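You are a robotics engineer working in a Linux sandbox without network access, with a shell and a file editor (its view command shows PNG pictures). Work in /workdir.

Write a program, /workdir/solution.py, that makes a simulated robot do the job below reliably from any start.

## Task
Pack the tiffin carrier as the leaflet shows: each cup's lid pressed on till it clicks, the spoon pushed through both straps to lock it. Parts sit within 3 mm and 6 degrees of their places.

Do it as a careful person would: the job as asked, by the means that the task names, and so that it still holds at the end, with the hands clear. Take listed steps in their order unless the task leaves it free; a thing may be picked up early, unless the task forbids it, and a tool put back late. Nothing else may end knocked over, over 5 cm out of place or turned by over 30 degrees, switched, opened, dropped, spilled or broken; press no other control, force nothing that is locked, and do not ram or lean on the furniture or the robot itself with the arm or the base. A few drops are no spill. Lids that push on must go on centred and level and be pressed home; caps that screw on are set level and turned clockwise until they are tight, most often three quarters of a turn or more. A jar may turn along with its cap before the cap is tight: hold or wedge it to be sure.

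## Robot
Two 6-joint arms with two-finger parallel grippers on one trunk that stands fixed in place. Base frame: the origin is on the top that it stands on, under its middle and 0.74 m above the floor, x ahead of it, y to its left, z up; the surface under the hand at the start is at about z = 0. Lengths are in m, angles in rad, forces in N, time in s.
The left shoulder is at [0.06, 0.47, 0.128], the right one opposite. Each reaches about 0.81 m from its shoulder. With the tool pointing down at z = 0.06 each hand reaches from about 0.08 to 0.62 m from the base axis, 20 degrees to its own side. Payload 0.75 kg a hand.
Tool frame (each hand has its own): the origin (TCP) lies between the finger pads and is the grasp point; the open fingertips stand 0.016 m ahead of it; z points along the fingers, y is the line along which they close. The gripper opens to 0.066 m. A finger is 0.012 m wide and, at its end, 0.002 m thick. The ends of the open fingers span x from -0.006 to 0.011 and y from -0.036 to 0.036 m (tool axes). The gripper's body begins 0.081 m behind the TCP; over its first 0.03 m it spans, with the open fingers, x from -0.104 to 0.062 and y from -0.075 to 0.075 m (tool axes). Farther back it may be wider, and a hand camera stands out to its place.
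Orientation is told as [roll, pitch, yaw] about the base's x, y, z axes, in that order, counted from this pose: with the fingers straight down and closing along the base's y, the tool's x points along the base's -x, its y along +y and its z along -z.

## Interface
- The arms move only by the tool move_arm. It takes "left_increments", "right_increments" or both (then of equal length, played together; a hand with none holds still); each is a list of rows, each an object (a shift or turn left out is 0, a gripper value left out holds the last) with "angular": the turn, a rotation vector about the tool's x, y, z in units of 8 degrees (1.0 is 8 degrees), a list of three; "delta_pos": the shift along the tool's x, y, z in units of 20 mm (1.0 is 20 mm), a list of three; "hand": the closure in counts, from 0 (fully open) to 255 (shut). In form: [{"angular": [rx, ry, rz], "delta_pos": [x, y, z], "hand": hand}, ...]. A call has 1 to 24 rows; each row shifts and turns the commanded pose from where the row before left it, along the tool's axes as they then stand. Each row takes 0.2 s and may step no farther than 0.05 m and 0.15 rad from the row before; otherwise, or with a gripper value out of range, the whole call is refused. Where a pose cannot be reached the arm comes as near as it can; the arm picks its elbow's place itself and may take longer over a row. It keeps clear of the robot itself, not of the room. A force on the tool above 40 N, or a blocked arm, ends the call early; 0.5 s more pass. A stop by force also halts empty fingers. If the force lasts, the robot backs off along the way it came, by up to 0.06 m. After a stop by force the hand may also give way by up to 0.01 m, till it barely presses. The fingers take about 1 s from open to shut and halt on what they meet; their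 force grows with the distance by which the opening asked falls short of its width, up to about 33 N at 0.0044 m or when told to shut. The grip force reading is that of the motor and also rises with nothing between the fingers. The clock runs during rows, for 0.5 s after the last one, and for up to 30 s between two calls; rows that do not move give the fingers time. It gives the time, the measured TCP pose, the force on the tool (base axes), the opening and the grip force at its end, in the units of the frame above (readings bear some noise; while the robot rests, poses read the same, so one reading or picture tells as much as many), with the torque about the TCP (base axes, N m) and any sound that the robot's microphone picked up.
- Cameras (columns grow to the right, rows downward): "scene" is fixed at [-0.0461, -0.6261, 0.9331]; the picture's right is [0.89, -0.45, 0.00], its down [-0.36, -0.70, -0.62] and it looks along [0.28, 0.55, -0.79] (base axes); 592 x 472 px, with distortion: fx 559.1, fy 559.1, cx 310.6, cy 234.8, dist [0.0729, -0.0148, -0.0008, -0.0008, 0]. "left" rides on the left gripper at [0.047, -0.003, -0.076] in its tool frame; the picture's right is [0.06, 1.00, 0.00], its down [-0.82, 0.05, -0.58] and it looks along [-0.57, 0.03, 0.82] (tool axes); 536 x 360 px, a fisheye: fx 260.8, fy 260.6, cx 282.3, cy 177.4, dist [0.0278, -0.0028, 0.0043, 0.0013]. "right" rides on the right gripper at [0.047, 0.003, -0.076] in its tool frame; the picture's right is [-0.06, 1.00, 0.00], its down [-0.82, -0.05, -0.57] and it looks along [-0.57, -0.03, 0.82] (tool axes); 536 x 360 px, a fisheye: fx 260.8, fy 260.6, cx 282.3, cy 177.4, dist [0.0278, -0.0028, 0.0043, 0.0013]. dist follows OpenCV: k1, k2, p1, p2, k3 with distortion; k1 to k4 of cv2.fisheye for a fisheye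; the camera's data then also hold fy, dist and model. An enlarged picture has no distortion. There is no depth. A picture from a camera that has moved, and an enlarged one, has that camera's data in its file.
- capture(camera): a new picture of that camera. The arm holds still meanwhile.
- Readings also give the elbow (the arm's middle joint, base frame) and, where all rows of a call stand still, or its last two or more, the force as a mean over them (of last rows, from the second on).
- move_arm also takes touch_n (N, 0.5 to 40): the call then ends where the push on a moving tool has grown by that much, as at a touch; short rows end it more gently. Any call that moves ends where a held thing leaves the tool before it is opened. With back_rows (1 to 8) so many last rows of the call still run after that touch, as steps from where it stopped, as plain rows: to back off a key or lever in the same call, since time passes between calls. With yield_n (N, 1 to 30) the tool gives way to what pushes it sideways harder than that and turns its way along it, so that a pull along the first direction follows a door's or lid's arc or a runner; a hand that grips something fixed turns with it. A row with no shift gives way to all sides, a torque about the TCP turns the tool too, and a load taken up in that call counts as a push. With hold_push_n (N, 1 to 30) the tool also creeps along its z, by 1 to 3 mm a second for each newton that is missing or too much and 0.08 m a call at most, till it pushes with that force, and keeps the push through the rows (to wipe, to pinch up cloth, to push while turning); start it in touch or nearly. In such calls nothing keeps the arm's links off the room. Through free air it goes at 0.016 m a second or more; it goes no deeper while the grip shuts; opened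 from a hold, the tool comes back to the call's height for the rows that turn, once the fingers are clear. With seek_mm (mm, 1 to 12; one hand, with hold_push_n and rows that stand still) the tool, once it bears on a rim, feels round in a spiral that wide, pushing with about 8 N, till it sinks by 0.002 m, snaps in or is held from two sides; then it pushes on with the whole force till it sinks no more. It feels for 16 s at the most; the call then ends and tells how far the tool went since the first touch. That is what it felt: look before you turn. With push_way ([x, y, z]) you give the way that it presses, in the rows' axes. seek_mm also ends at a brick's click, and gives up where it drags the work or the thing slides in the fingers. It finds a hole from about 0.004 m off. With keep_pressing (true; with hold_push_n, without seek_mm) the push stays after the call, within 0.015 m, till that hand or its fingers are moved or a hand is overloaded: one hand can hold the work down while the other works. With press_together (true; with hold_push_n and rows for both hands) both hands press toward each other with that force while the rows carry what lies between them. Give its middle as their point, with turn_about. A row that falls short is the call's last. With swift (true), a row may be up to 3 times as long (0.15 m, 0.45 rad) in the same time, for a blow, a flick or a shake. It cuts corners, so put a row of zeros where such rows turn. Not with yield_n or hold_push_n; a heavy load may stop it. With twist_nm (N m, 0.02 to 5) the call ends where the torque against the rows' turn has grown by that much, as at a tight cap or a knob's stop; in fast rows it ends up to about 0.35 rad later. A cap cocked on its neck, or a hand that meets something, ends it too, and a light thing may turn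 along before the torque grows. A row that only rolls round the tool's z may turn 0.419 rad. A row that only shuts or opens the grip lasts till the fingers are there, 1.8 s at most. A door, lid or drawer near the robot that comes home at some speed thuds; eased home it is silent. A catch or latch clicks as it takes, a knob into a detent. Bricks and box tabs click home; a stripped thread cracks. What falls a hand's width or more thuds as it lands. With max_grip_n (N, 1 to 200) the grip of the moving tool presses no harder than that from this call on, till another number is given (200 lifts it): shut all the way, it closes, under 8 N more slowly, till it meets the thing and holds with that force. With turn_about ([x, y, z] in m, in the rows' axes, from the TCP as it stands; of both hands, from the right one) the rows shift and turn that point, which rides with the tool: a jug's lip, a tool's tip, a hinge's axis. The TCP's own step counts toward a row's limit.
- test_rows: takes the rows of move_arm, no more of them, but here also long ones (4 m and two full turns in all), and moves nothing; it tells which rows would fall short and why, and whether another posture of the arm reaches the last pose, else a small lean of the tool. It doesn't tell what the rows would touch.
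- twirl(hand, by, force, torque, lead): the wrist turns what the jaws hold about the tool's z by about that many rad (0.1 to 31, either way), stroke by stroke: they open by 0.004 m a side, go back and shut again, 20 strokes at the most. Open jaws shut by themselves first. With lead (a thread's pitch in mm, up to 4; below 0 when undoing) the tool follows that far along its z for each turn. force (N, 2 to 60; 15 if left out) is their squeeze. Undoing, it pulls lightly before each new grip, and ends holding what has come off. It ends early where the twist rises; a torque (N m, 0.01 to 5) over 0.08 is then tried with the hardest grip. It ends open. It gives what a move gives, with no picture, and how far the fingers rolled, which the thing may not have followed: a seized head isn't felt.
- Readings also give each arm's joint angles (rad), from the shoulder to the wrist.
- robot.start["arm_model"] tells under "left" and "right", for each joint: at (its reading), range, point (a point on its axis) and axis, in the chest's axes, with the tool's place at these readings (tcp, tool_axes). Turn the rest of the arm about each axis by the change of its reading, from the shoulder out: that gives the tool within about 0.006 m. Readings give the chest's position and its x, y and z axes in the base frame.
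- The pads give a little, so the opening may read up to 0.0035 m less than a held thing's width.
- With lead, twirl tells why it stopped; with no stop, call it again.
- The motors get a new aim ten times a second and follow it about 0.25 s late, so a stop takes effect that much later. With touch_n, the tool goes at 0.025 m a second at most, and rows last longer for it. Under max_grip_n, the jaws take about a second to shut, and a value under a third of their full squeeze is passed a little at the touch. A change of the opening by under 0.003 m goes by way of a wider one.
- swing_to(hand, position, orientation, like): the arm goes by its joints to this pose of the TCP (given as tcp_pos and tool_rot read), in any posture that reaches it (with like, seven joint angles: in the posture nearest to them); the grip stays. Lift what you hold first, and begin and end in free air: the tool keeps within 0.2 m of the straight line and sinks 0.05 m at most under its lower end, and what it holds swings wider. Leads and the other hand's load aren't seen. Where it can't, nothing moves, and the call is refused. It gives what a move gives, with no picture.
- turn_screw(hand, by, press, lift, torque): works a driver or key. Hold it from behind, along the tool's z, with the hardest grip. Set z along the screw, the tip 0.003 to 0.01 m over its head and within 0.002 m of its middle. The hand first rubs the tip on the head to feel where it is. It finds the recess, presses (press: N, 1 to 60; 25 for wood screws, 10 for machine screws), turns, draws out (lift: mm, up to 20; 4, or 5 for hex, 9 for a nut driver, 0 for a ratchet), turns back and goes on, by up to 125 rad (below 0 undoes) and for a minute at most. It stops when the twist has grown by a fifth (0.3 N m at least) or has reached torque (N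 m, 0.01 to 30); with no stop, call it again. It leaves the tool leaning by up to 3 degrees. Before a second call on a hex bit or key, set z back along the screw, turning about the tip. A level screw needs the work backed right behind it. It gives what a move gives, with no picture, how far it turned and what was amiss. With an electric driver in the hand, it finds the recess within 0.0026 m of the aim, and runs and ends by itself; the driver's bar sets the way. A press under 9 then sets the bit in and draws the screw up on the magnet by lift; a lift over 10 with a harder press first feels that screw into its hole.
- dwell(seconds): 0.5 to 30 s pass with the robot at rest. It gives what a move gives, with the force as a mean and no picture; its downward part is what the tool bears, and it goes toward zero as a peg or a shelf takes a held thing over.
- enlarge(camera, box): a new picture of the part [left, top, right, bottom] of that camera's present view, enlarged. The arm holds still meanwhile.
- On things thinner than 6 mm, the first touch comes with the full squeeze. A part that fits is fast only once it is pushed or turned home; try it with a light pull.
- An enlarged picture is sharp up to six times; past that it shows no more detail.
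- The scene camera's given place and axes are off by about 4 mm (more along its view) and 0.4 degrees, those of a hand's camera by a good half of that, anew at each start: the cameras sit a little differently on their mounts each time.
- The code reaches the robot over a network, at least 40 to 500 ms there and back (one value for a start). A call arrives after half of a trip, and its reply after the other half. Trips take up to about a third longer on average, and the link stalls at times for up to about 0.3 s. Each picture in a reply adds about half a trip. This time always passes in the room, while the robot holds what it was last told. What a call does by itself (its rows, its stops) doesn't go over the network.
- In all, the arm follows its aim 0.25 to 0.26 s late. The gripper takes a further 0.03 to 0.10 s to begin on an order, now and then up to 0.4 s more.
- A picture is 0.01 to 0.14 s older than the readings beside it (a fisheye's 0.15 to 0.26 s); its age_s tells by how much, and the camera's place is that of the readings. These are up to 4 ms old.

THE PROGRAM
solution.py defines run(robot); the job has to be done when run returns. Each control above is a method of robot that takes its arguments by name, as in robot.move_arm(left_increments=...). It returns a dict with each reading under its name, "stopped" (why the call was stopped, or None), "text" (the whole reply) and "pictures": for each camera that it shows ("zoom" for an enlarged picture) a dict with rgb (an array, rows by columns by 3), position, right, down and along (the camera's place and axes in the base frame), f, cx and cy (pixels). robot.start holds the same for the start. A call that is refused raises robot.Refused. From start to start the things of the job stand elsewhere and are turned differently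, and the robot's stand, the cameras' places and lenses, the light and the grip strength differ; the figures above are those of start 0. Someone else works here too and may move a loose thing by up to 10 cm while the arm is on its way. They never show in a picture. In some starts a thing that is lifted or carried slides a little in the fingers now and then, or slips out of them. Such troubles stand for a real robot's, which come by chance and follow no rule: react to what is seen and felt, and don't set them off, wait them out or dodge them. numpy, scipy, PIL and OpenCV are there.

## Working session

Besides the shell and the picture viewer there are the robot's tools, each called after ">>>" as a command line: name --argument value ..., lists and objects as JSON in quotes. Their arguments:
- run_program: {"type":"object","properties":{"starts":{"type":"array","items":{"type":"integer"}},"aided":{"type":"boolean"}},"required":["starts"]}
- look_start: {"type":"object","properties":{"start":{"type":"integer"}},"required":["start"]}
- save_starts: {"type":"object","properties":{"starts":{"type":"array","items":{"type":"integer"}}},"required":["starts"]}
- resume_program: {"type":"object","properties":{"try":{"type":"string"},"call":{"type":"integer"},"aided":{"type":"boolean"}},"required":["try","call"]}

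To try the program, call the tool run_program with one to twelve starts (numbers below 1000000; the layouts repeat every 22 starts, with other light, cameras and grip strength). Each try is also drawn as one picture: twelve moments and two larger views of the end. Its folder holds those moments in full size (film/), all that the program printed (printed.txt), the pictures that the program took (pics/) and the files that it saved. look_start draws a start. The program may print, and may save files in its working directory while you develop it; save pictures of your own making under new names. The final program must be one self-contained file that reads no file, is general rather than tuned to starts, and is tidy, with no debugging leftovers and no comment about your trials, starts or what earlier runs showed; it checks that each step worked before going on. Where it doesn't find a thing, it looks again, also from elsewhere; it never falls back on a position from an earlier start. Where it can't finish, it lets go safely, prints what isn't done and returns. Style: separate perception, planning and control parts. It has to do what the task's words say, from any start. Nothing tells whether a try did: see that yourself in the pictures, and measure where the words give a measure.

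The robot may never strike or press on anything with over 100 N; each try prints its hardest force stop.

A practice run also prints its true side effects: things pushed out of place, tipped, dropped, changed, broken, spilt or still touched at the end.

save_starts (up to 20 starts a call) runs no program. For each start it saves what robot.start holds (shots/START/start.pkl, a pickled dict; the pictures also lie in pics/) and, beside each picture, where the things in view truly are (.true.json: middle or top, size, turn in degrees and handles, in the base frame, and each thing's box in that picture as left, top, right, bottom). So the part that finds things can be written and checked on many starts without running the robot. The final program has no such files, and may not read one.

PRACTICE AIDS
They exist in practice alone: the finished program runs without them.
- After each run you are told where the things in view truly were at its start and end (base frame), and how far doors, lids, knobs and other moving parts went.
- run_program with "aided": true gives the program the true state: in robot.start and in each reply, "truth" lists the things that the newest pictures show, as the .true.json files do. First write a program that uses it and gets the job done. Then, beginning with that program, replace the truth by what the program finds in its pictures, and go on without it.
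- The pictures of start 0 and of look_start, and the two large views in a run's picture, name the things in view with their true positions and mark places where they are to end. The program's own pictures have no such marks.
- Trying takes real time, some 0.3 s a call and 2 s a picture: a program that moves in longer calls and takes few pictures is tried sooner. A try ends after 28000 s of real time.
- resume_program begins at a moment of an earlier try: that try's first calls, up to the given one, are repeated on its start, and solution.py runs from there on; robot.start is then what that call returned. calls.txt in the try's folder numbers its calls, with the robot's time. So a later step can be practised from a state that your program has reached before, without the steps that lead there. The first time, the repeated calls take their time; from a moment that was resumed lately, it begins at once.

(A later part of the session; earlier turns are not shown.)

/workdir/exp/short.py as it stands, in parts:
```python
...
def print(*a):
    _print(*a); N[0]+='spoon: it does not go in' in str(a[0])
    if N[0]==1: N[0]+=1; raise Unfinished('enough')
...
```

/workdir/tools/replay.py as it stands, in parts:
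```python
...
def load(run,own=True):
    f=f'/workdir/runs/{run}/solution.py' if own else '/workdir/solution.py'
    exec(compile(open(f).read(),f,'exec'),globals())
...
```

View /workdir/runs/039_start256/film.png

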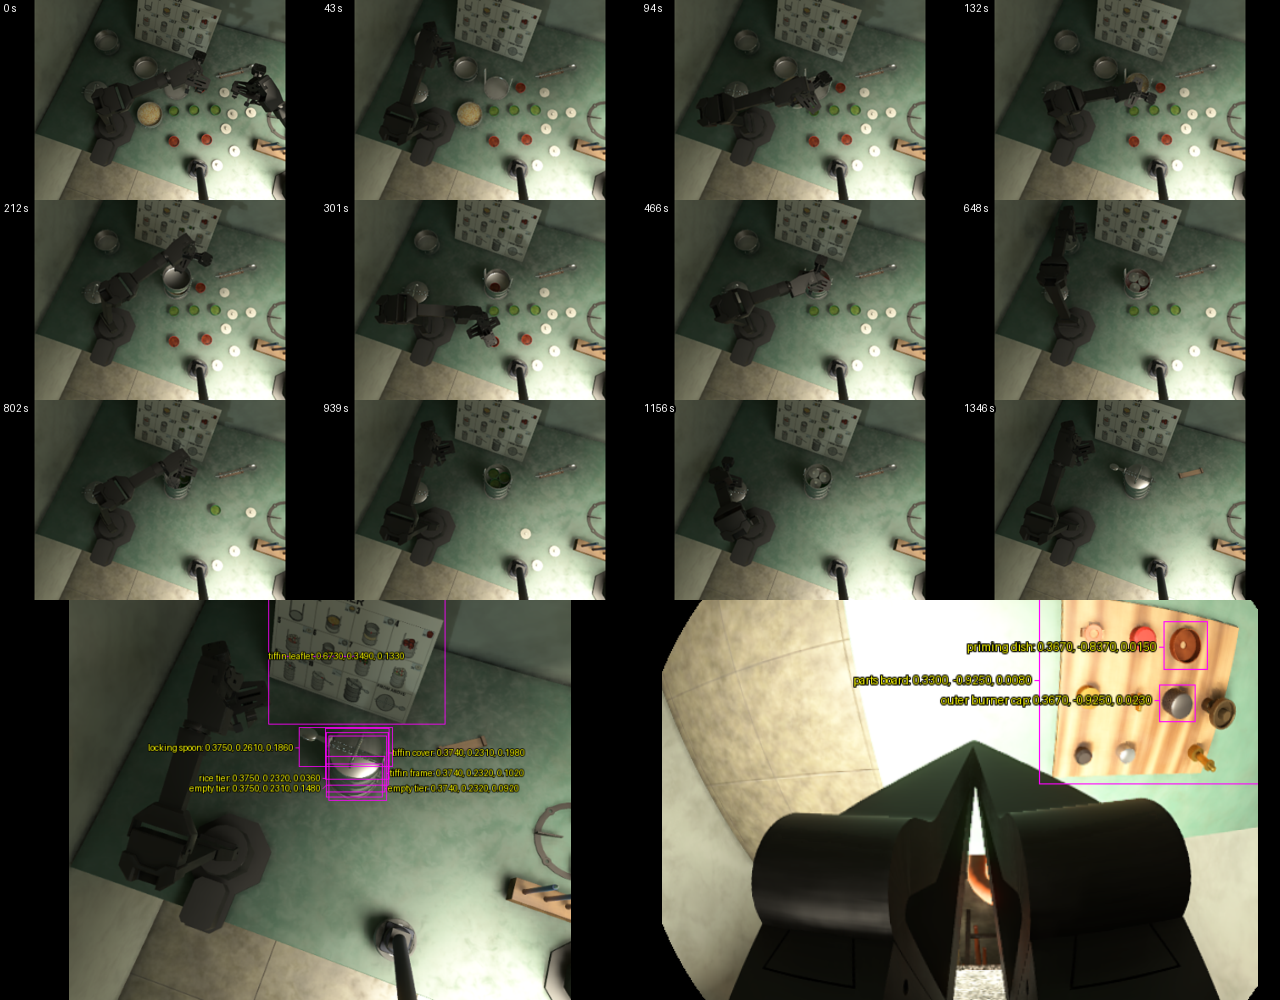

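```bash
cd /workdir; ls shots | head -50 | tr '\n' ' '; python3 - <<'E'
import json,glob
for f in sorted(glob.glob('shots/*/pics/*.true.json')):
    d=json.load(open(f))
    d=d if isinstance(d,list) else d.get('things',d)
    for t in d:
        if 'leg' in t['name']: print(f,t['centre'],t.get('yaw'),t.get('size'))
E
```

```text
0 1 10 11 12 13 14 15 16 17 18 19 2 20 21 22 23 24 25 26 27 28 29 3 30 31 32 33 34 35 36 37 38 39 5 6 7 8 9 # Notes (dev only)
```

```bash
cd /workdir; cat tools/fpics.py; python3 tools/fpics.py 039_start256 | tail -30; tail -150 runs/039_start256/calls.txt | cut -c1-150 | grep -v "enlarge\|capture" | head -70
```

```text
# pictures of a try without log: fpics.py RUN  (prints pattern); fpics.py RUN cols scale call...
import sys,glob,cv2,numpy as np
sys.path.insert(0,'tools'); from mont import mont
run=sys.argv[1]
L=[l.split() for l in open(f'runs/{run}/calls.txt') if l.split()[0].isdigit()]
files=sorted((f for f in glob.glob(f'runs/{run}/pics/*.png') if '/000_' not in f),key=lambda f:int(f.split('/')[-1].split('_')[0]))
F={};k=0
for l in L:
    if l[-1] in('capture','enlarge'): F[int(l[0])]=files[k] if k<len(files) else None; k+=1
if len(sys.argv)==2:
    s=''.join(l[-1][0] for l in L); n=len(s)
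    for i in range((n-480)//100*100,n,100): print(i+1,s[i:i+100])
    print(k,len(files),files[-1])
else:
    ns=[int(a) for a in sys.argv[4:]]
    def g(n):
        im=cv2.imread(F[n]); return np.clip(im*min(2.5,220/np.percentile(im,98)),0,255).astype(np.uint8)
    cv2.imwrite('/tmp/a.png',mont([g(n) for n in ns],int(sys.argv[2]),float(sys.argv[3]),[str(n) for n in ns]))
501 mcemcemcemcemcemcemcemmmmcemsmemmcmcmmmmmmcsmmcemcemcemcemcemcemmmmcesmmemmcmcmmmmcmsmmcemcemcemcemc
601 emcemmmmcesmmemmcmcmmmmcmsmmcemcemmcemcemcemcemmmmcemsmmsmmemmcmcmmmmmmcsmcemcemcemcemmmmcesmmmsmemm
701 cmcmmmmmcsmcemcemcemcemmmmmmcemmmmcemsmemmcmcmmmmmmcsmmcemcemcemcemcemmcemmmmcemsmmcmcmmmmcemmmmmmmm
801 cemsmemmcmcmmmmcsmmcemcemcemcemmcemmcemmmmmcesmemmcmcmmmmcsmmcemcemmcemmcemcemcemmmmcesmsmmemmcmcmmm
901 mmmmmcsmmcesmmmsmmemmcmcmmmmmmcmsmmceeemceeemceeemceeemceeemceeemceeemmceeemceeemceeemceeemmcemsmm
432 432 runs/039_start256/pics/1055_zoom.png
849 1144.7 s move_arm
850 1146.5 s move_arm
852 1149.2 s move_arm
854 1151.4 s move_arm
855 1152.7 s move_arm
856 1153.9 s move_arm
857 1156.0 s move_arm
859 1157.2 s swing_to
860 1161.0 s move_arm
861 1164.2 s move_arm
864 1166.9 s move_arm
867 1169.3 s move_arm
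868 1170.9 s move_arm
871 1173.1 s move_arm
872 1174.8 s move_arm
875 1177.2 s move_arm
878 1179.5 s move_arm
881 1181.7 s move_arm
882 1182.6 s move_arm
883 1183.7 s move_arm
884 1185.9 s move_arm
887 1190.9 s swing_to
888 1194.9 s move_arm
889 1195.7 s swing_to
890 1200.5 s move_arm
891 1204.9 s move_arm
893 1209.4 s move_arm
894 1210.6 s move_arm
896 1213.2 s move_arm
898 1214.8 s move_arm
899 1216.8 s move_arm
900 1218.3 s move_arm
901 1219.5 s move_arm
902 1221.0 s move_arm
903 1222.4 s move_arm
904 1224.8 s move_arm
905 1227.0 s move_arm
907 1228.3 s swing_to
908 1232.7 s move_arm
909 1233.5 s move_arm
912 1236.1 s swing_to
913 1240.5 s move_arm
914 1244.5 s move_arm
915 1248.6 s move_arm
916 1249.4 s swing_to
917 1254.6 s move_arm
918 1259.5 s move_arm
920 1263.3 s move_arm
921 1264.8 s move_arm
923 1267.5 s move_arm
925 1269.7 s move_arm
926 1270.9 s move_arm
927 1272.2 s move_arm
928 1273.4 s move_arm
929 1274.8 s move_arm
930 1277.0 s move_arm
932 1278.7 s move_arm
933 1279.6 s swing_to
934 1283.6 s move_arm
935 1287.2 s move_arm
940 1292.4 s move_arm
945 1296.7 s move_arm
950 1300.3 s move_arm
955 1304.2 s move_arm
960 1308.8 s move_arm
965 1313.7 s move_arm
970 1317.3 s move_arm
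971 1318.9 s move_arm
976 1322.7 s move_arm
981 1326.4 s move_arm
```

```bash
cd /workdir; cat src/50_finder.py; grep -n "SPOON" src/10_shapes.py; sed -n '/^SPOON/,/^SHAPES/p' src/10_shapes.py
```

```text
# ======================================================================================
# Perception: finding things whose place is not known
#
# A thing's level edges at a few heights are swept over the picture's edges as seen from
# above. Each peak is then tested by its colour and by a fit of the whole outline.
# ======================================================================================

Sighting = namedtuple("Sighting", "score kind place fit")
TABLE = np.array([[-0.15, -0.7], [0.95, 1.0]])
RIMS = {"frame": [9.3, 5.2], "rice tier": [62], "empty tier": [62], "pickle cup": [32],
        "chutney cup": [32], "lid": [8.8], "cover": [9], "spoon": [0], "leaflet": [0, 260], "rack": [39, 190]}
SWEPT_YAWS = {"spoon": np.arange(0, 360, 4) * DEG, "leaflet": np.arange(-40, 40, 1) * DEG,
              "rack": np.arange(-40, 40, 1.5) * DEG}
IN_GLARE = {"rice tier": "empty tier", "pickle cup": "lid", "chutney cup": "lid"}
LUGGED = ("frame", "cover", *TIERS)
LUG_TURNS = [pose(rot=rot_z(yaw * DEG)) for yaw in (*range(0, 90, 2), *range(-90, 0, 2))]
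FACES = {"rice tier": (45, 55), "empty tier": (45, 55), "pickle cup": (25, 24), "chutney cup": (25, 24),
         "lid": (22, 9), "cover": (55, 9), "frame": (55, 5), "rack": (22, 39.5)}


def peaks(scores, distance, count):
    """The columns and rows of the highest local maxima."""
    highest = cv2.dilate(scores, np.ones((2 * distance + 1,) * 2))
    rows, columns = np.nonzero((scores >= highest) & (scores > 0.08))
    return np.c_[columns, rows][np.argsort(-scores[rows, columns])[:count]]


def disc(radius, height, least=0.0):
    """Points spread evenly over a level disc, or over its outer part."""
    share = np.linspace(least, 1, 90) ** 0.5
    angles = 2.4 * np.arange(90)
    return np.c_[radius * share * np.cos(angles), radius * share * np.sin(angles), 0 * share + height] * MM


def fallen_poses(shape):
    """How a part may lie after a fall: propped up on something low or, if it is a cup, on its side."""
    propped = [pose(rot=rot_z(yaw) @ rot_y(7 * DEG) @ rot_z(-yaw)) for yaw in np.arange(0, 360, 60) * DEG]
    lying = [pose(rot=rot_z(yaw)) @ CUP_ON_SIDE for yaw in np.arange(0, 360, 24) * DEG if shape is CUP]
    return [raised(place, -carry(place, shape.skin)[:, 2].min()) for place in propped] + lying


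class Search:
    """Looks for the missing things in one picture."""

    def __init__(self, eyes, picture):
        self.eyes, self.world, self.picture = eyes, eyes.world, picture
        self.camera = self.world.cameras[picture.camera].pose()

    def run(self, floor=0):
        """Takes in the best sightings first; each of them then hides the edges that it explains."""
        world, readings = self.world, []
        sightings = [self.sighting(kind, place) for kind in sorted({thing.kind for thing in world.missing})
                     for place in self.candidates(kind, floor) if self.has_colour(kind, place)]
        for _, kind, place, _ in sorted((s for s in sightings if s.score > 0), key=lambda s: -s.score):
            wanted = [thing for thing in world.missing if thing.kind == kind]
            rivals = self.rivals(kind, place)
            has_room = all(rival.kind == IN_GLARE.get(kind) for rival in rivals)
            again = wanted and has_room and self.verify(kind, place, rivals)
            if again and again.score > 0:
                world.missing += rivals
                thing = min(wanted, key=lambda t: norm(t.pose()[:3, 3] - place[:3, 3]))
                height, tilt = (6, 2) if kind == "spoon" or askew(place) else (0.1, 0.05)
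                world.find(thing, place, spread(200, height, tilt, 1 if kind in ROUND else 30))
                readings.append(self.eyes.reading(again.fit, thing))
        if readings:
            world.update(*stacked(readings))

    def pixels(self, points):
        return self.picture.lens.project(carry(inverse(self.camera), points))

    def from_above(self, height):
        """The picture's edge points, with normals and weights, as if they all lay at this height."""
        picture, eye = self.picture, self.camera[:3, 3]
        rays = [picture.lens.rays(spots) @ self.camera[:3, :3].T
                for spots in (picture.spots, picture.spots + picture.normals[:, ::-1] * [1, -1])]
        spots, ahead = (eye[:2] + ray[:, :2] * (height - eye[2]) / np.minimum(ray[:, 2:], -1e-3) for ray in rays)
        return spots, unit(ahead - spots)[:, ::-1] * [1, -1], picture.weights

    def candidates(self, kind, floor):
        shape, yaws = SHAPES[kind], SWEPT_YAWS.get(kind, [0])
        if kind == "spoon":
            floor += (SPOON_ON_TABLE[2, 3] + SPOON_ON_REST[2, 3]) / 2
        cell = 3.5 * MM if kind in SWEPT_YAWS else max(1.6 * MM, shape.high[1] / 30)
        solids = [s for s in shape.solids if s.drawn and (kind in SWEPT_YAWS or isinstance(s, Tube))]
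        samples = np.concatenate([solid.edges(3 * cell) for solid in solids])
        layers = [(EdgeMap(*self.from_above(floor + height * MM), *TABLE, cell),
                   samples[(abs(samples[:, 0, 2] - height * MM) < 1.5 * MM) & (abs(samples[:, 1, 2]) < 0.1)])
                  for height in RIMS[kind]]
        best = best_yaw = 0
        for yaw in yaws:
            turned = [(edges, rim[::1 + len(rim) // 70] @ rot_z(yaw).T) for edges, rim in layers]
            scores = np.mean([edges.sweep(rim[:, 0, :2], np.cross(rim[:, 1], UP)) for edges, rim in turned], axis=0)
            best, best_yaw = np.maximum(best, scores), np.where(scores > best, yaw, best_yaw)
        return [pose([*(TABLE[0] + cell * np.array([u, v])), floor], rot_z(best_yaw[v, u]))
                for u, v in peaks(best, 4, 8 if kind in SWEPT_YAWS else 60 if kind in ROUND else 16)]

    def colour(self, points):
        """Redness, yellowness and brightness, as logarithms; glare leaves only a part in full colour."""
        points = unscreened(points[:, None], self.picture, self.camera, self.eyes.screens(self.picture))[:, 0]
        if len(points) < 10:
            return np.full(3, np.nan)
        red, green, blue = sample(self.picture.rgb, self.pixels(points)).T + 4
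        return np.log([*np.percentile([red / green, green / blue], 90, axis=1), np.median(red + green + blue)])

    def has_colour(self, kind, place):
        if kind not in FACES:
            return True
        red, yellow, bright = self.colour(carry(place, disc(*FACES[kind])))
        if kind == "rack":
            return red > 0.1
        if kind == "pickle cup":
            return red > 0.2
        if kind == "chutney cup":
            return red < 0 and yellow > 0.32
        if kind == "rice tier":
            return 0 < red < 0.45 and yellow > 0.34
        grey = abs(red) < 0.17 and yellow < 0.3
        return grey and (kind != "lid" or bright > self.colour(carry(place, disc(55, 0, 0.5)))[2] + 0.15)

    def rivals(self, kind, place):
        """The known things that leave no room for this one."""
        core = carry(place, SHAPES[kind].centre + 0.8 * (SHAPES[kind].skin - SHAPES[kind].centre))
        return [thing for thing in self.world.known()
                if thing.bearer is None and thing.shape.gap_to(carry(inverse(thing.pose()), core), MM) <= 0]

    def sighting(self, kind, place):
        """The best score and place among the likeliest turns; what was lost is near, but may not stand level."""
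        def best_of(base, turns):
            return max((self.verify(kind, base @ turn) for turn in turns), key=lambda sighting: sighting.score)

        turns, lost = [pose()], any(thing.kind == kind for thing in self.world.lost())
        if lost and self.world.overhang(place[None, :3, 3]) > 0.2:
            return Sighting(-1, kind, place, None)
        if kind in LUGGED:
            scores = self.lug_scores(kind, place, [])
            tops = np.flatnonzero((scores >= np.roll(scores, 1)) & (scores >= np.roll(scores, -1)))
            turns = [LUG_TURNS[k] for k in tops[np.argsort(-scores[tops])[:3]]]
        best = best_of(place, turns)
        if lost and best.score <= 0 and place[2, 3] == 0 and kind in (*ROUND, *TIERS, "cover"):
            return best_of(best.place, fallen_poses(SHAPES[kind]))
        return best

    def lug_scores(self, kind, place, screens):
        """How well the picture bears out the lugs or straps at each of the turns."""
        picture, shape = self.picture, SHAPES[kind]
        fittings = [solid for solid in shape.solids if isinstance(solid, Hull)]
        pixel = norm(carry(place, shape.centre) - self.camera[:3, 3]) / picture.lens.focal[0]
        centre, reach = self.pixels(carry(place, shape.centre)), 1.6 * shape.radius / pixel
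        edges = EdgeMap(picture.spots, picture.normals, picture.weights, centre - reach, centre + reach,
                        max(1, (2.5 if kind == "frame" else 1.2) * MM / pixel))

        def support(option):
            eye = carry(inverse(option), self.camera[:3, 3])
            samples = unscreened(placed(shape.outline(eye, 3 * MM, False, fittings), option),
                                 picture, self.camera, screens)
            spots, ahead = (self.pixels(samples[:, 0] + samples[:, 1] * d) for d in (0, MM))
            return (edges.support(spots, (ahead - spots)[:, ::-1] * [1, -1]) - 0.05).sum()

        return np.array([support(place @ turn) for turn in LUG_TURNS])

    def verify(self, kind, place, rivals=()):
        """How well the picture bears out a thing there (above zero if it does), with the fitted place."""
        screens = self.eyes.screens(self.picture, rivals, 2 * MM)
        samples, share = visible_outline(SHAPES[kind], place, self.picture, self.camera, screens)
        if len(samples) < 16 or share < 0.4:
            return Sighting(-1, kind, place, None)
        doubt, least, weight = ((spread(3, 6, 2, 2), 0.33, 0.4) if kind == "rack"
                                else (spread(10, 0.1, 0.5, 8), 0.76, 0.4) if toppled(place)
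                                else (spread(6, 2, 3, 4), 0.64, 0.4) if askew(place)
                                else (spread(3, 0.1, 0.5, 2), 0.55, 0.2))
        fit = Fit(self.picture, self.camera, samples, place[:3, 3], doubt)
        telling = fit.hits[carry(inverse(place), samples[:, 0])[:, 0] > (41 * MM if kind == "spoon" else -1)]
        quality = min(fit.quality, 1.2 * telling.sum() / max(20, len(telling)))
        score = quality - least - weight * (1 - share)
        return Sighting(score, kind, nudged(place, fit.delta * (askew(place) or [1, 1, 0, 0, 0, 1])), fit)


182:SPOON_REST = Shape(box((-95, 45), (-14, 14), (0, 4)), box((-93, -83), (-13.5, 13.5), (3, 15)),
184:SPOON_TIP = -118.4 * MM * AHEAD
185:SPOON_ON_TABLE, SPOON_ON_REST = pose(UP * 5 * MM, rot_y(-1.1 * DEG)), pose(UP * 16 * MM)
SPOON_REST = Shape(box((-95, 45), (-14, 14), (0, 4)), box((-93, -83), (-13.5, 13.5), (3, 15)),
                   box((31, 41), (-13.5, 13.5), (3, 15)))
SPOON_TIP = -118.4 * MM * AHEAD
SPOON_ON_TABLE, SPOON_ON_REST = pose(UP * 5 * MM, rot_y(-1.1 * DEG)), pose(UP * 16 * MM)
SHAPES = {
```

```bash
cd /workdir; sed -n '/def spoon_shape/,/^SPOON_REST/p' src/10_shapes.py; sed -n 150,206p src/10_shapes.py; python3 tools/fpics.py 039_start256 4 0.7 897 906 910 911 919 922 924 931 936 937 993 994; cp /tmp/a.png /tmp/b.png; python3 tools/fpics.py 039_start257 | tail -3
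```

```text
def tier(*filling):
    return Shape(Tube(61.5, 63.9, 6.2, 62), Tube(0, 61.5, 0, 6, foot=58, drawn=False),
                 *lugs((40.5, 52.3)), *filling)


def cover():
    bar = Hull([(u, y, 46 + v) for u, v in ring(3.5) for y in (-35, 35)])
    legs = [Hull([(u, y + v, z) for u, v in ring(3.5) for z in (9, 40)]) for y in (-38.3, 38.3)]
    rails = [box((-50, 50), (side * 6.7, side * 9.2), (8, 10.7)) for side in (-1, 1)]
    return Shape(Tube(0, 64, 7.3, 9), Tube(0, 60, 0, 7.3, drawn=False), bar, *legs, *rails,
                 *lugs((8, 19)))


def spoon():
    def blade(*stations):
        return Hull([(x, side * y, z) for x, y in stations for side in (-1, 1) for z in (-1.35, 0.6)])
    sections = (1, 0.3), (0.99, -0.7), (0.7, -3.6), (0.25, -5.7)
    bowl = Hull([(96.2 + 23.3 * size * np.cos(a), 16.2 * size * np.sin(a), z)
                 for a in np.arange(28) * np.pi / 14 for size, z in sections])
    return Shape(blade((-118.4, 1.7), (-109.5, 4.9), (41.8, 4.9)), blade((41.8, 8.3), (75, 4.9)), bowl)


def rack():
    """It holds four upright rods that belong to another job."""
    rods = [Hull([(u, y + v, z) for u, v in ring(6) for z in (35, 190)] + [(0, y, 204)]) for y in (-53, 0, 53, 106)]
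    return Shape(box((-26, 26), (-132.5, 132.5), (0, 39)), box((-4, 4), (-110, -102), (0, 85), False), *rods)


CUP = Shape(Tube(24.8, 27.3, 2, 32, foot=24.4), Tube(0, 24.2, 0, 21.6, drawn=False))
CUP_ON_SIDE = pose([-16 * MM, 0, 24.1 * MM], rot_y(84 * DEG))
SPOON_REST = Shape(box((-95, 45), (-14, 14), (0, 4)), box((-93, -83), (-13.5, 13.5), (3, 15)),
                   box((31, 41), (-13.5, 13.5), (3, 15)))
SPOON_TIP = -118.4 * MM * AHEAD
SPOON_ON_TABLE, SPOON_ON_REST = pose(UP * 5 * MM, rot_y(-1.1 * DEG)), pose(UP * 16 * MM)
SHAPES = {
    "frame": Shape(Tube(0, 68.8, 0, 5.2), Tube(61.5, 64.5, 5, 9.3), *strap(1), *strap(-1)),
    "rice tier": tier(Tube(0, 61.5, 3, 47, drawn=False)),
    "empty tier": tier(),
    "pickle cup": CUP,
    "chutney cup": CUP,
    "lid": Shape(Tube(0, 26.8, 4.8, 8.8), Tube(0, 24.5, 0, 5, drawn=False), Tube(0, 6.1, 8.5, 20.4)),
    "cover": cover(),
    "spoon": spoon(),
    "rack": rack(),
    "leaflet": Shape(Hull([(x + thick, y, z) for x, z in ((0, 0), (148, 260)) for y in (-208, 208)
                           for thick in (0, 2)]), box((0, 189), (-208, 208), (0, 1))),
}
TIERS = ("rice tier", "empty tier")
ROUND = ("pickle cup", "chutney cup", "lid")
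KIT = {"frame": 1, "rice tier": 1, "empty tier": 2, "pickle cup": 3, "chutney cup": 3, "lid": 6,
       "cover": 1, "spoon": 1, "leaflet": 1, "rack": 1}
WEIGHTS = {"rice tier": 2.0, "empty tier": 1.0, "pickle cup": 0.3, "chutney cup": 0.3, "lid": 0.1,
           "cover": 0.7, "spoon": 0.3}


801 cemcemcemcemcemmmmcesmsmmemmcmcmmmmmmmcsmcemcemcemcemmmmcesmmmsmemmcmcmmmmmmcsmmceeemceeemceeemmmcee
901 emceeemceeemceeemceeemceeemceeemceeemmcemsmm
415 415 runs/039_start257/pics/997_zoom.png
```

View /tmp/b.png

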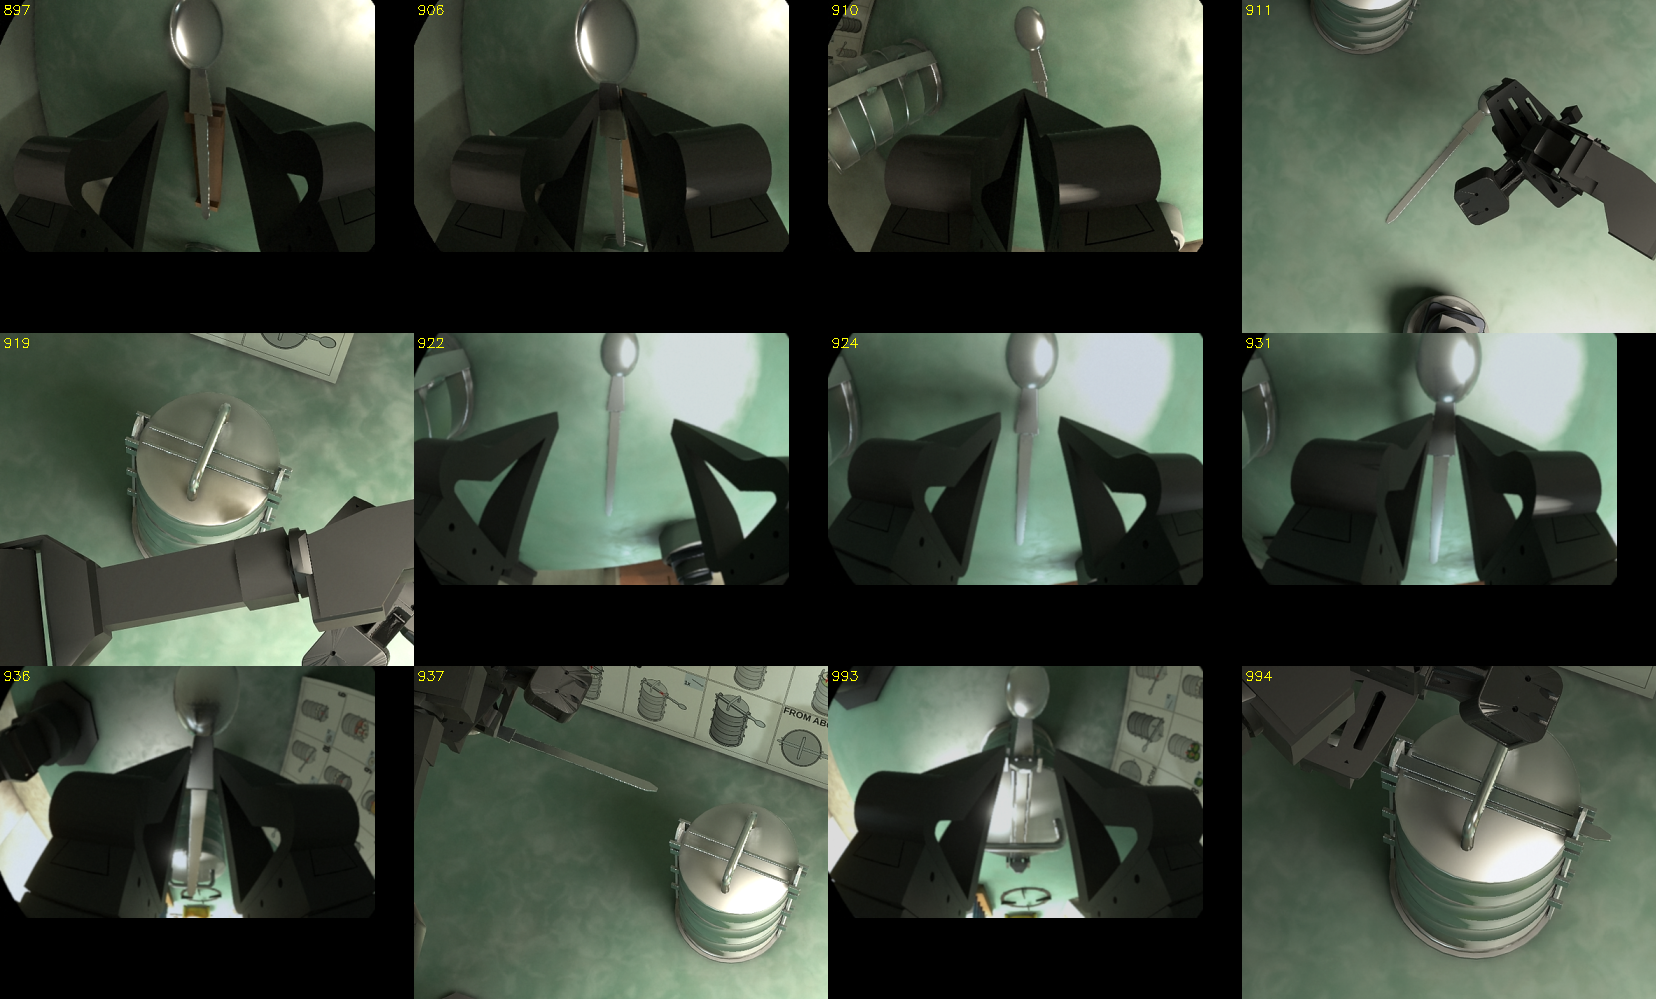

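```bash
cd /workdir; sed -n 200,461p src/60_planning.py; cat tools/dev.py
```

```text
# ======================================================================================
# Planning: clearance, transfers and paths
# ======================================================================================

Transfer = namedtuple("Transfer", "cost limb grasp turn seat")
TOO_COSTLY, RELAY_COST = 44, 3
FREE_AIR, SAFE_HEIGHT, MOST_TILT = 0.02, 0.31, 8 * DEG


def gap_between(movers, obstacles, limit):
    """The least distance between two lists of placed shapes, or the limit if that is less."""
    centres = np.array([carry(place, shape.centre) for shape, place in obstacles])
    radii = np.array([shape.radius for shape, _ in obstacles])
    for shape, place in movers:
        for k in np.flatnonzero(norm(centres - carry(place, shape.centre)) < radii + shape.radius + limit):
            other, where = obstacles[k]
            relative = inverse(where) @ place
            limit = other.gap_to(carry(relative, shape.skin), limit)
            limit = shape.gap_to(carry(inverse(relative), other.skin), limit)
            if limit <= 0:
                return 0
    return limit


def height_of(movers):
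    return min((shape.skin @ place[2, :3]).min() + place[2, 3] for shape, place in movers)


def digging(tool, opening):
    """How far the fingers would reach into the table."""
    return max(0, -height_of(fingers_at(tool, opening)))


def gap_to_base(limb, palm):
    """The robot by itself keeps the palm well clear of the arm's base."""
    return gap_between([palm], [limb.base()], 80 * MM) - 40 * MM


def strain(joints):
    """What a posture costs: more near the joints' limits and with the arm stretched."""
    room = np.minimum(joints - JOINT_LOW, JOINT_HIGH - joints).min()
    if room < 0.03 or joints[2] < 0.48 or joints[4] < 0.2:
        return np.inf
    return (2 * max(0, 1 - room / 0.25) ** 2 + 8 * max(0, 1.15 - joints[2]) ** 2 + 40 * max(0, 0.62 - joints[2])
            + 4 * max(0, 0.6 - joints[4]) + 0.04 * joints[5] ** 2)


def bent(joints, elbow):
    """The posture drawn up and in until the elbow has that bend; a stretched arm misreads forces."""
    return joints + max(0, elbow - joints[2]) * np.array([0, -0.75, 1, 0, -0.25, 0])


def straight(limb, start, goal, step=4 * MM):
    """The joint path on which the tool goes straight from one pose to another."""
    delta = difference(goal, start)
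    count = int(max(norm(delta[:3]) / step, norm(delta[3:]) / 0.05)) + 1
    return [limb.solve(nudged(start, delta * (k + 1) / count)) for k in range(count)]


class Planner:
    """Chooses arms, grasps, spots and paths in the world as it is known."""

    def __init__(self, world):
        self.world = world

    def obstacles(self, *movers):
        things = [thing for thing in self.world.things if not any(map(thing.goes_with, movers))]
        return self.world.fixtures() + [(thing.shape, thing.pose()) for thing in things]

    def crowding(self, limb, tools, opening, obstacles):
        """What it costs that the arm passes near things at these poses."""
        gap = 15 * MM
        for tool in tools:
            upper, fore, palm, *fingers = limb.shapes(limb.solve(tool), opening)
            gap = min(height_of([fore, palm]), gap_between([fore, palm], obstacles, 2 * gap)) / 2
            gap = gap_between([upper, *fingers], obstacles, min(gap, gap_to_base(limb, palm)))
            if gap < 1.2 * MM:
                return np.inf
        return (9 * MM / gap - 0.6 + 0.5 * digging(tools[0], opening) / MM
                + 12 * self.world.overhang(carry(tools[0], PALM.skin[::12])))

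    def stances(self, thing, places, taking):
        """A function of limb and grasp: the cost and the thing's turn that suit these places best."""
        obstacles, turns = self.obstacles(thing), symmetries(thing)

        @lru_cache(maxsize=None)
        def stance(limb, grasp):
            ways = [[place @ turn @ grasp.tool for place in places] for turn in turns]
            if taking:
                ways = [[tool, raised(tool, 25 * MM), lookout(thing, tool)] for tool, *_ in ways]
            strains = [max(strain(limb.true_joints(tool) - limb.errors[:6]) for tool in (way[0], way[-1]))
                       for way in ways]
            best = TOO_COSTLY, None
            for k in np.argsort(strains):
                if strains[k] < best[0] - 0.2:
                    opening = grasp.opening if taking else grasp.release
                    cost = strains[k] + self.crowding(limb, ways[k], opening, obstacles)
                    best = (cost, turns[k]) if cost < best[0] else best
            return best
        return stance

    def cheapest(self, grasps, taking, putting, seat, bound):
        best = Transfer(bound, None, None, None, seat)
        for grasp, limb in itertools.product(grasps, self.world.limbs.values()):
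            if grasp.cost < best.cost and grasp.cost + taking(limb, grasp)[0] < best.cost:
                cost = grasp.cost + taking(limb, grasp)[0] + putting(limb, grasp)[0]
                if cost < best.cost:
                    best = Transfer(cost, limb, grasp, taking(limb, grasp)[1], seat)
        return best

    def transfer(self, thing, seat, grasps):
        """The best way to bring a thing to a seat, or else to a spot from which that is easier.

        Fingers that are wide open find room only on the table, but only they can take a toppled cup.
        """
        taking = self.stances(thing, [thing.pose()], True)
        putting = self.stances(thing, seat.poses(), False)
        slim = [grasp for grasp in grasps if grasp.release < FULL_OPENING]
        grasps = [grasp for grasp in grasps if not (grasp in slim and toppled(thing.pose()))]
        best = self.cheapest([grasp for grasp in grasps if grasp in slim], taking, putting, seat, TOO_COSTLY)
        for count, spot in enumerate(self.spots(thing)[:60] if best.cost > RELAY_COST + 3 else []):
            if count >= 8 and best.limb and thing.kind in ROUND:
                break
            resting = self.stances(thing, spot.poses(), True)
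            first = self.cheapest(grasps, taking, resting, spot, best.cost - RELAY_COST)
            second = self.cheapest(slim, resting, putting, seat, best.cost - RELAY_COST - first.cost)
            if first.limb and second.limb:
                best = first._replace(cost=first.cost + second.cost + RELAY_COST)
        return best

    def effort(self, thing, places, taking=False, bound=TOO_COSTLY):
        """What it costs at the least to take a thing at these places, or to lead it along them."""
        stance = self.stances(thing, places, taking)
        return self.cheapest(grasps_for(thing), stance, lambda *_: (0, None), None, bound).cost

    def stroke(self, spoon, thing):
        """The best stroke that brings a thing well within reach."""
        obstacles = self.obstacles(thing, spoon)
        best = TOO_COSTLY, None
        yaws, lengths = np.radians(both_ways(*range(10, 80, 10))) + np.pi, both_ways(80, 130, 180, 230)[1:]
        for yaw, length, radius in itertools.product(yaws, lengths, (250, 1000)):
            stroke = Stroke(thing, yaw, length, radius)
            movers = [(spoon.shape, place) for place in stroke.poses()] + [(thing.shape, p) for p in stroke.track]
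            if gap_between(movers, obstacles, FREE_AIR) > FREE_AIR / 2:
                beyond = pose(1.025 * stroke.track[-1][:3, 3])
                cost = abs(length) / 100 + self.effort(thing, [beyond], True, best[0])
                cost += self.effort(spoon, stroke.poses(), False, best[0] - cost + 1)
                best = (cost, stroke) if cost < best[0] else best
        if best[1] is None:
            raise Unfinished(f"the {thing.kind} is out of reach")
        return best[1]

    def turn_for(self, thing, grasp, seat):
        """The turn at which a thing best goes to a seat as it sits in the hand, or None."""
        actual = Grasp(inverse(thing.local), grasp.least, grasp.width, grasp.opening, grasp.release)
        return self.stances(thing, seat.poses(), False)(thing.bearer, actual)[1]

    def has_room(self, thing, grasp, seat):
        """Whether the hand can go all the way to a seat with the thing turned as it is."""
        limb, tools = thing.bearer, [place @ inverse(thing.local) for place in seat.poses()]
        return np.isfinite(sum(strain(limb.solve(tool)) for tool in tools)
                           + self.crowding(limb, tools, grasp.release, self.obstacles(thing)))

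    def spots(self, thing):
        """Seats on free parts of the table; roomy ones near to both arms come first."""
        obstacles, options = self.obstacles(thing), []
        yaws = np.arange(0, 2 * np.pi / len(symmetries(thing)) - DEG, 30 * DEG)
        for x, y, yaw in itertools.product(np.arange(0.1, 0.56, 0.04), np.arange(-0.32, 0.6, 0.04), yaws):
            seat = table_seat(thing, x, y, yaw)
            if self.world.overhang(carry(seat.pose(), thing.shape.skin[::6])) == 0:
                gap = gap_between([(thing.shape, seat.pose())], obstacles, 3 * FREE_AIR)
                if gap > FREE_AIR:
                    reach = max(norm(limb.shoulder[:2, 3] - [x, y]) for limb in self.world.limbs.values())
                    options.append((reach - 2 * gap, seat))
        return [seat for _, seat in sorted(options, key=lambda option: option[0])]

    def gauge(self, limb, opening=None):
        """A function of the joints: the gap between the limb with its load and all else."""
        others = [link for other in self.world.limbs.values() if other is not limb for link in other.shapes()]
        obstacles = self.obstacles(limb) + others
        carried = [(t.shape, inverse(limb.pose()) @ t.pose()) for t in self.world.things if t.goes_with(limb)]

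        def gap(joints, floor=0):
            links = limb.shapes(joints, opening)
            load = [(shape, links[2][1] @ local) for shape, local in carried]
            least = min(height_of(links[1:] + load) - floor, gap_to_base(limb, links[2]),
                        gap_between(links[2:3] + load, links[:1], 2 * FREE_AIR))
            return min(gap_between(links[1:] + load, obstacles, least), 3 * gap_between(links[:1], obstacles, 0.01))
        return gap

    def rise(self, limb):
        """The joint path on which the tool goes up until it is in free air, or as free as it can get."""
        gap, path = self.gauge(limb), [limb.joints]
        while len(path) < 25 and gap(path[-1]) < 1.4 * FREE_AIR:
            joints = bent(limb.solve(raised(limb.pose(path[-1]), 10 * MM)), min(0.7, limb.joints[2]))
            if np.isinf(strain(bent(joints, 0.7))):
                break
            path.append(joints)
        return path[1:1 + np.argmax([gap(joints) for joints in path])]

    def descent(self, limb):
        """How far the tool can go straight down until it or its load meets something."""
        gap = self.gauge(limb)
        return next((depth for depth in np.arange(0, 0.4, 2 * MM)
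                     if gap(limb.solve(raised(limb.pose(), -depth))) <= 0), 0)

    def route(self, limb, goal, lowest):
        """Joint paths up and across to where a straight way leads on to the goal; a load stays upright."""
        held, gap = self.world.held_by(limb), self.gauge(limb)
        if self.world.overhang(np.array([limb.pose()[:3, 3], goal[:3, 3]])) > 0.08:
            lowest = SAFE_HEIGHT

        def upright(joints):
            if held is None or held.kind in ("lid", "spoon") or toppled(held.pose()):
                return joints
            place = limb.pose(joints) @ held.local
            excess = 1 - MOST_TILT / max(MOST_TILT, tilt_of(place))
            return limb.solve(nudged(place, excess * difference(levelled(place), place)) @ inverse(held.local))

        def via(tool, elbow, radius, height):
            """The tool drawn up and in as far as that is easy; for the rest the whole arm tips back."""
            outward = (tool[:3, 3] - limb.shoulder[:3, 3]) * [1, 1, 0]
            shift = UP * max(0, max(lowest, height) - tool[2, 3]) - unit(outward) * max(0, norm(outward) - radius)
            for share in np.linspace(1, 0, 11):
                joints = limb.solve(pose(share * shift) @ tool)
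                if strain(joints) < 4:
                    break
            joints = bent(joints, elbow)
            lacking = max(0, tool[2, 3] + shift[2] - limb.pose(joints)[2, 3])
            return joints - np.eye(6)[1] * min(0.5, lacking / norm(outward))

        def across(first, last):
            length = norm(limb.pose(last)[:3, 3] - limb.pose(first)[:3, 3])
            count = int(abs(last - first).max() / 0.05 + length / 0.025)
            return [upright(first + (last - first) * (k + 1) / (count + 1)) for k in range(count)] + [last]

        needs = [min(FREE_AIR, 0.7 * gap(end)) for end in (limb.joints, limb.solve(goal))]
        best = -0.6 * FREE_AIR, None
        radii, heights = (1, 0.5, 0.4, 0.28), (0.1, 0.15, 0.2, 0.25, 0.28, 0.31, 0.34)
        for detour, elbow, radius, height in itertools.product(both_ways(0.12), (0.85, 0), radii, heights):
            top, first = (via(limb.pose(), elbow, reach, height) for reach in (1 if detour else radius, radius))
            last = via(goal, elbow, radius, height) + detour * np.eye(6)[0]
            legs = [straight(limb, limb.pose(), limb.pose(top), 0.015),
                    across(top, first)[:-1] + across(first, last),
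                    straight(limb, limb.pose(last), goal, 0.015)]
            path = np.concatenate(legs)
            if (path < JOINT_LOW).any() or (path > JOINT_HIGH).any() or abs(np.diff(path, axis=0)).max() > 0.6:
                continue
            spare = 0
            for leg, need, floor in ((legs[1], FREE_AIR, 55 * MM), (legs[0], needs[0], 0), (legs[2], needs[1], 0)):
                for joints in leg:
                    if spare > best[0] and need > 0:
                        spare = min(spare, (gap(joints, floor) / need - 1) * FREE_AIR)
            best = (spare, legs[:2]) if spare > best[0] else best
            if spare == 0:
                break
        if best[1] is None:
            raise Setback("there is no free way for the arm")
        return best[1]


# ---------------- development wrapper (never part of the final file) ----------------
import pickle, time, traceback
np.set_printoptions(precision=1, suppress=True, linewidth=200)
KIND={'tiffin frame':'frame','tiffin cover':'cover','locking spoon':'spoon','cup lid':'lid'}
class DEV: log=[]; lines=[]; truth=[]; t=0; npic=0; hook=None; fit=None; qs=[]; marks=[]
def say(*a):
    DEV.lines.append('%3d %5.0f '%(len(DEV.log),DEV.t)+' '.join(str(x) for x in a))
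class Rec:
    def __init__(s,r):
        s.r=r; s.start=r.start; s.Refused=r.Refused; DEV.truth=r.start.get('truth',[])
    def __getattr__(s,name):
        def f(**kw):
            r=getattr(s.r,name)(**kw)
            d={k:v for k,v in r.items() if k!='pictures'}
            d['pictures']={c:{k:v for k,v in p.items() if k!='rgb'} for c,p in r.get('pictures',{}).items()}
            DEV.log.append((name,kw,d)); DEV.t=r.get('time',DEV.t); DEV.truth=r.get('truth') or DEV.truth
            extra=[l for l in r['text'].split('\n') if not l.startswith(('time','left_','right_','chest','left joints','right joints','taken','stops so far'))]
            extra=[e for e in extra if not e.startswith(('hardest press','stops so far'))]
            if (extra and name!='enlarge') or r['stopped']: say('  !!',name,r['stopped'],extra)
            return r
        return f
MID={'frame':101.7,'rice tier':31,'empty tier':31,'pickle cup':16,'chutney cup':16,'lid':10,'cover':25,'spoon':-2.6}
def terr(thing):
    if thing.kind not in MID or not DEV.truth: return ''
    T=thing.pose(); c=carry(T,UP*MID[thing.kind]*MM)
    ts=[t for t in DEV.truth if KIND.get(t['name'],t['name'])==thing.kind]
    if not ts: return ''
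    t=min(ts,key=lambda t:norm(t['centre']-c))
    e=(c-t['centre'])*1e3
    if norm(e)>60: return 'err far'
    y='' if thing.kind in ROUND else ' yaw %.1f'%((yaw_of(T)/DEG-t['yaw']+90)%180-90)
    return 'err %s%s tilt %.1f/%s'%(e,y,tilt_of(T)/DEG,t['tilt'])
def wrap(cls,name,after=None,before=None):
    f=getattr(cls,name)
    def g(s,*a,**k):
        b=before(s,*a,**k) if before else None
        r=f(s,*a,**k)
        if after: after(s,r,b,*a,**k)
        return r
    setattr(cls,name,g)
def _match(s,r,b,picture,anchor,samples,*a):
    DEV.qs.append(picture.camera[0]+str(round(r.quality*100)))
    if not isinstance(anchor,Thing):
        say('   fit',picture.camera,'mount' if anchor else 'align','n',len(samples),'q %.2f'%r.quality,'sur %.0f'%s.world.surprise(*s.reading(r,anchor)),r.delta*1e3)
        if DEV.hook: DEV.hook(picture,anchor,r)
wrap(Eyes,'match',_match)
def _bf(s,r,b,picture,thing,slacks):
    if r:
        DEV.fits.append((r.fit,s.world.surprise(*s.reading(r.fit,thing)) if slacks else 0))
        if DEV.hook: DEV.hook(picture,thing,r.fit)
wrap(Eyes,'best_fit',_bf)
def _m0(s,pictures,thing,*a,**k): DEV.fits=[]; DEV.qs=[]; return thing.pose()
def _m1(s,r,b,pictures,thing,*slacks,**k):
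    d=difference(thing.pose(),b)
    if DEV.fits and slacks: say('   see',thing.kind,r,'n',*[len(f.samples) for f,_ in DEV.fits],'q','/'.join(DEV.qs),'sur',*[round(x) for _,x in DEV.fits],d[:3]*1e3,d[3:]/DEG,terr(thing))
wrap(Eyes,'measure',_m1,_m0)
wrap(Arm,'follow',lambda s,r,b,legs,*a,**k: say('  mv',s.limb.name[0],(s.limb.pose()[:3,3]*1e3).round().astype(int),'miss',difference(s.limb.pose(),s.limb.pose(legs[-1][-1]))[:3]*1e3,'dq',(s.limb.joints-legs[-1][-1])*1e3,'F',s.reply[s.limb.name+'_force']))
wrap(Arm,'press',lambda s,r,b,goal,push,*a,**k: say('  press',push,'off',difference(s.limb.pose(),goal)*1e3,'F',s.reply[s.limb.name+'_force']))
wrap(Arm,'grip',lambda s,r,b,o,*a,**k: say('  grip %.1f -> %.1f'%(o*1e3,s.limb.opening*1e3),s.reply[s.limb.name+'_grasp_force']))
wrap(Planner,'stroke',lambda s,r,b,*a: say('== stroke',r.track[0][:2,3]*1e3,r.track[-1][:2,3]*1e3,'yaw %.0f'%(yaw_of(r.pose())/DEG),'cpu %.0f'%(time.process_time()-b)),lambda *a: time.process_time())
def desc(thing,tr):
    if not tr.limb: return thing.kind+' NONE'
    T=thing.pose()@tr.turn@tr.grasp.tool
    return '%s at %s by %s cost %.1f/%.1f w %.0f lean %.0f%s'%(thing.kind,(thing.pose()[:2,3]*1e3).round(),tr.limb.name,tr.cost,tr.grasp.cost,tr.grasp.width*1e3,np.arcsin(T[2,0])/DEG,'' if tr.seat.base else ' RELAY %s'%(tr.seat.pose()[:2,3]*1e3).round())
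wrap(Planner,'transfer',lambda s,r,b,thing,seat,g: say('== plan',desc(thing,r),'cpu %.0f'%(time.process_time()-b)),lambda *a: time.process_time())
def _w(s,r,b,limb,thing,seat):
    d=difference(inverse(seat.pose())@thing.pose()@seat.nearest_turn(thing),pose())
    tip=' tip %s'%(carry(inverse(s.frame.pose())@thing.pose(),[-.119,0,0])*1e3) if thing.kind=='spoon' else ''
    say('  AT',thing.kind,r,d[:3]*1e3,d[3:]/DEG,tip)
wrap(Tracker,'watch',_w)
_init=Setback.__init__
def _sb(s,*a): _init(s,*a); say('** SETBACK',*a)
Setback.__init__=_sb
def truth_things(w):
    for t in DEV.truth:
        k=KIND.get(t['name'],t['name'])
        thing=next((m for m in w.missing if m.kind==k),None)
        if thing: w.find(thing,pose(t['centre'][:2]+[0.0162 if k=='spoon' else 0],rot_z(t['yaw']*DEG)),spread(1,0.1,0.05,1))
def dev_run(robot,body):
    t0=time.process_time(); R=Rec(robot)
    try: body(R)
    except Exception: say(traceback.format_exc()); print(traceback.format_exc()[-200:])
    say('cpu %.0f'%(time.process_time()-t0))
    if type(robot).__name__ not in ('Fake','Replay'):
        pickle.dump((robot.start,DEV.log),open('log.pkl','wb')); open('dev.txt','w').write('\n'.join(DEV.lines)+'\n')
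```

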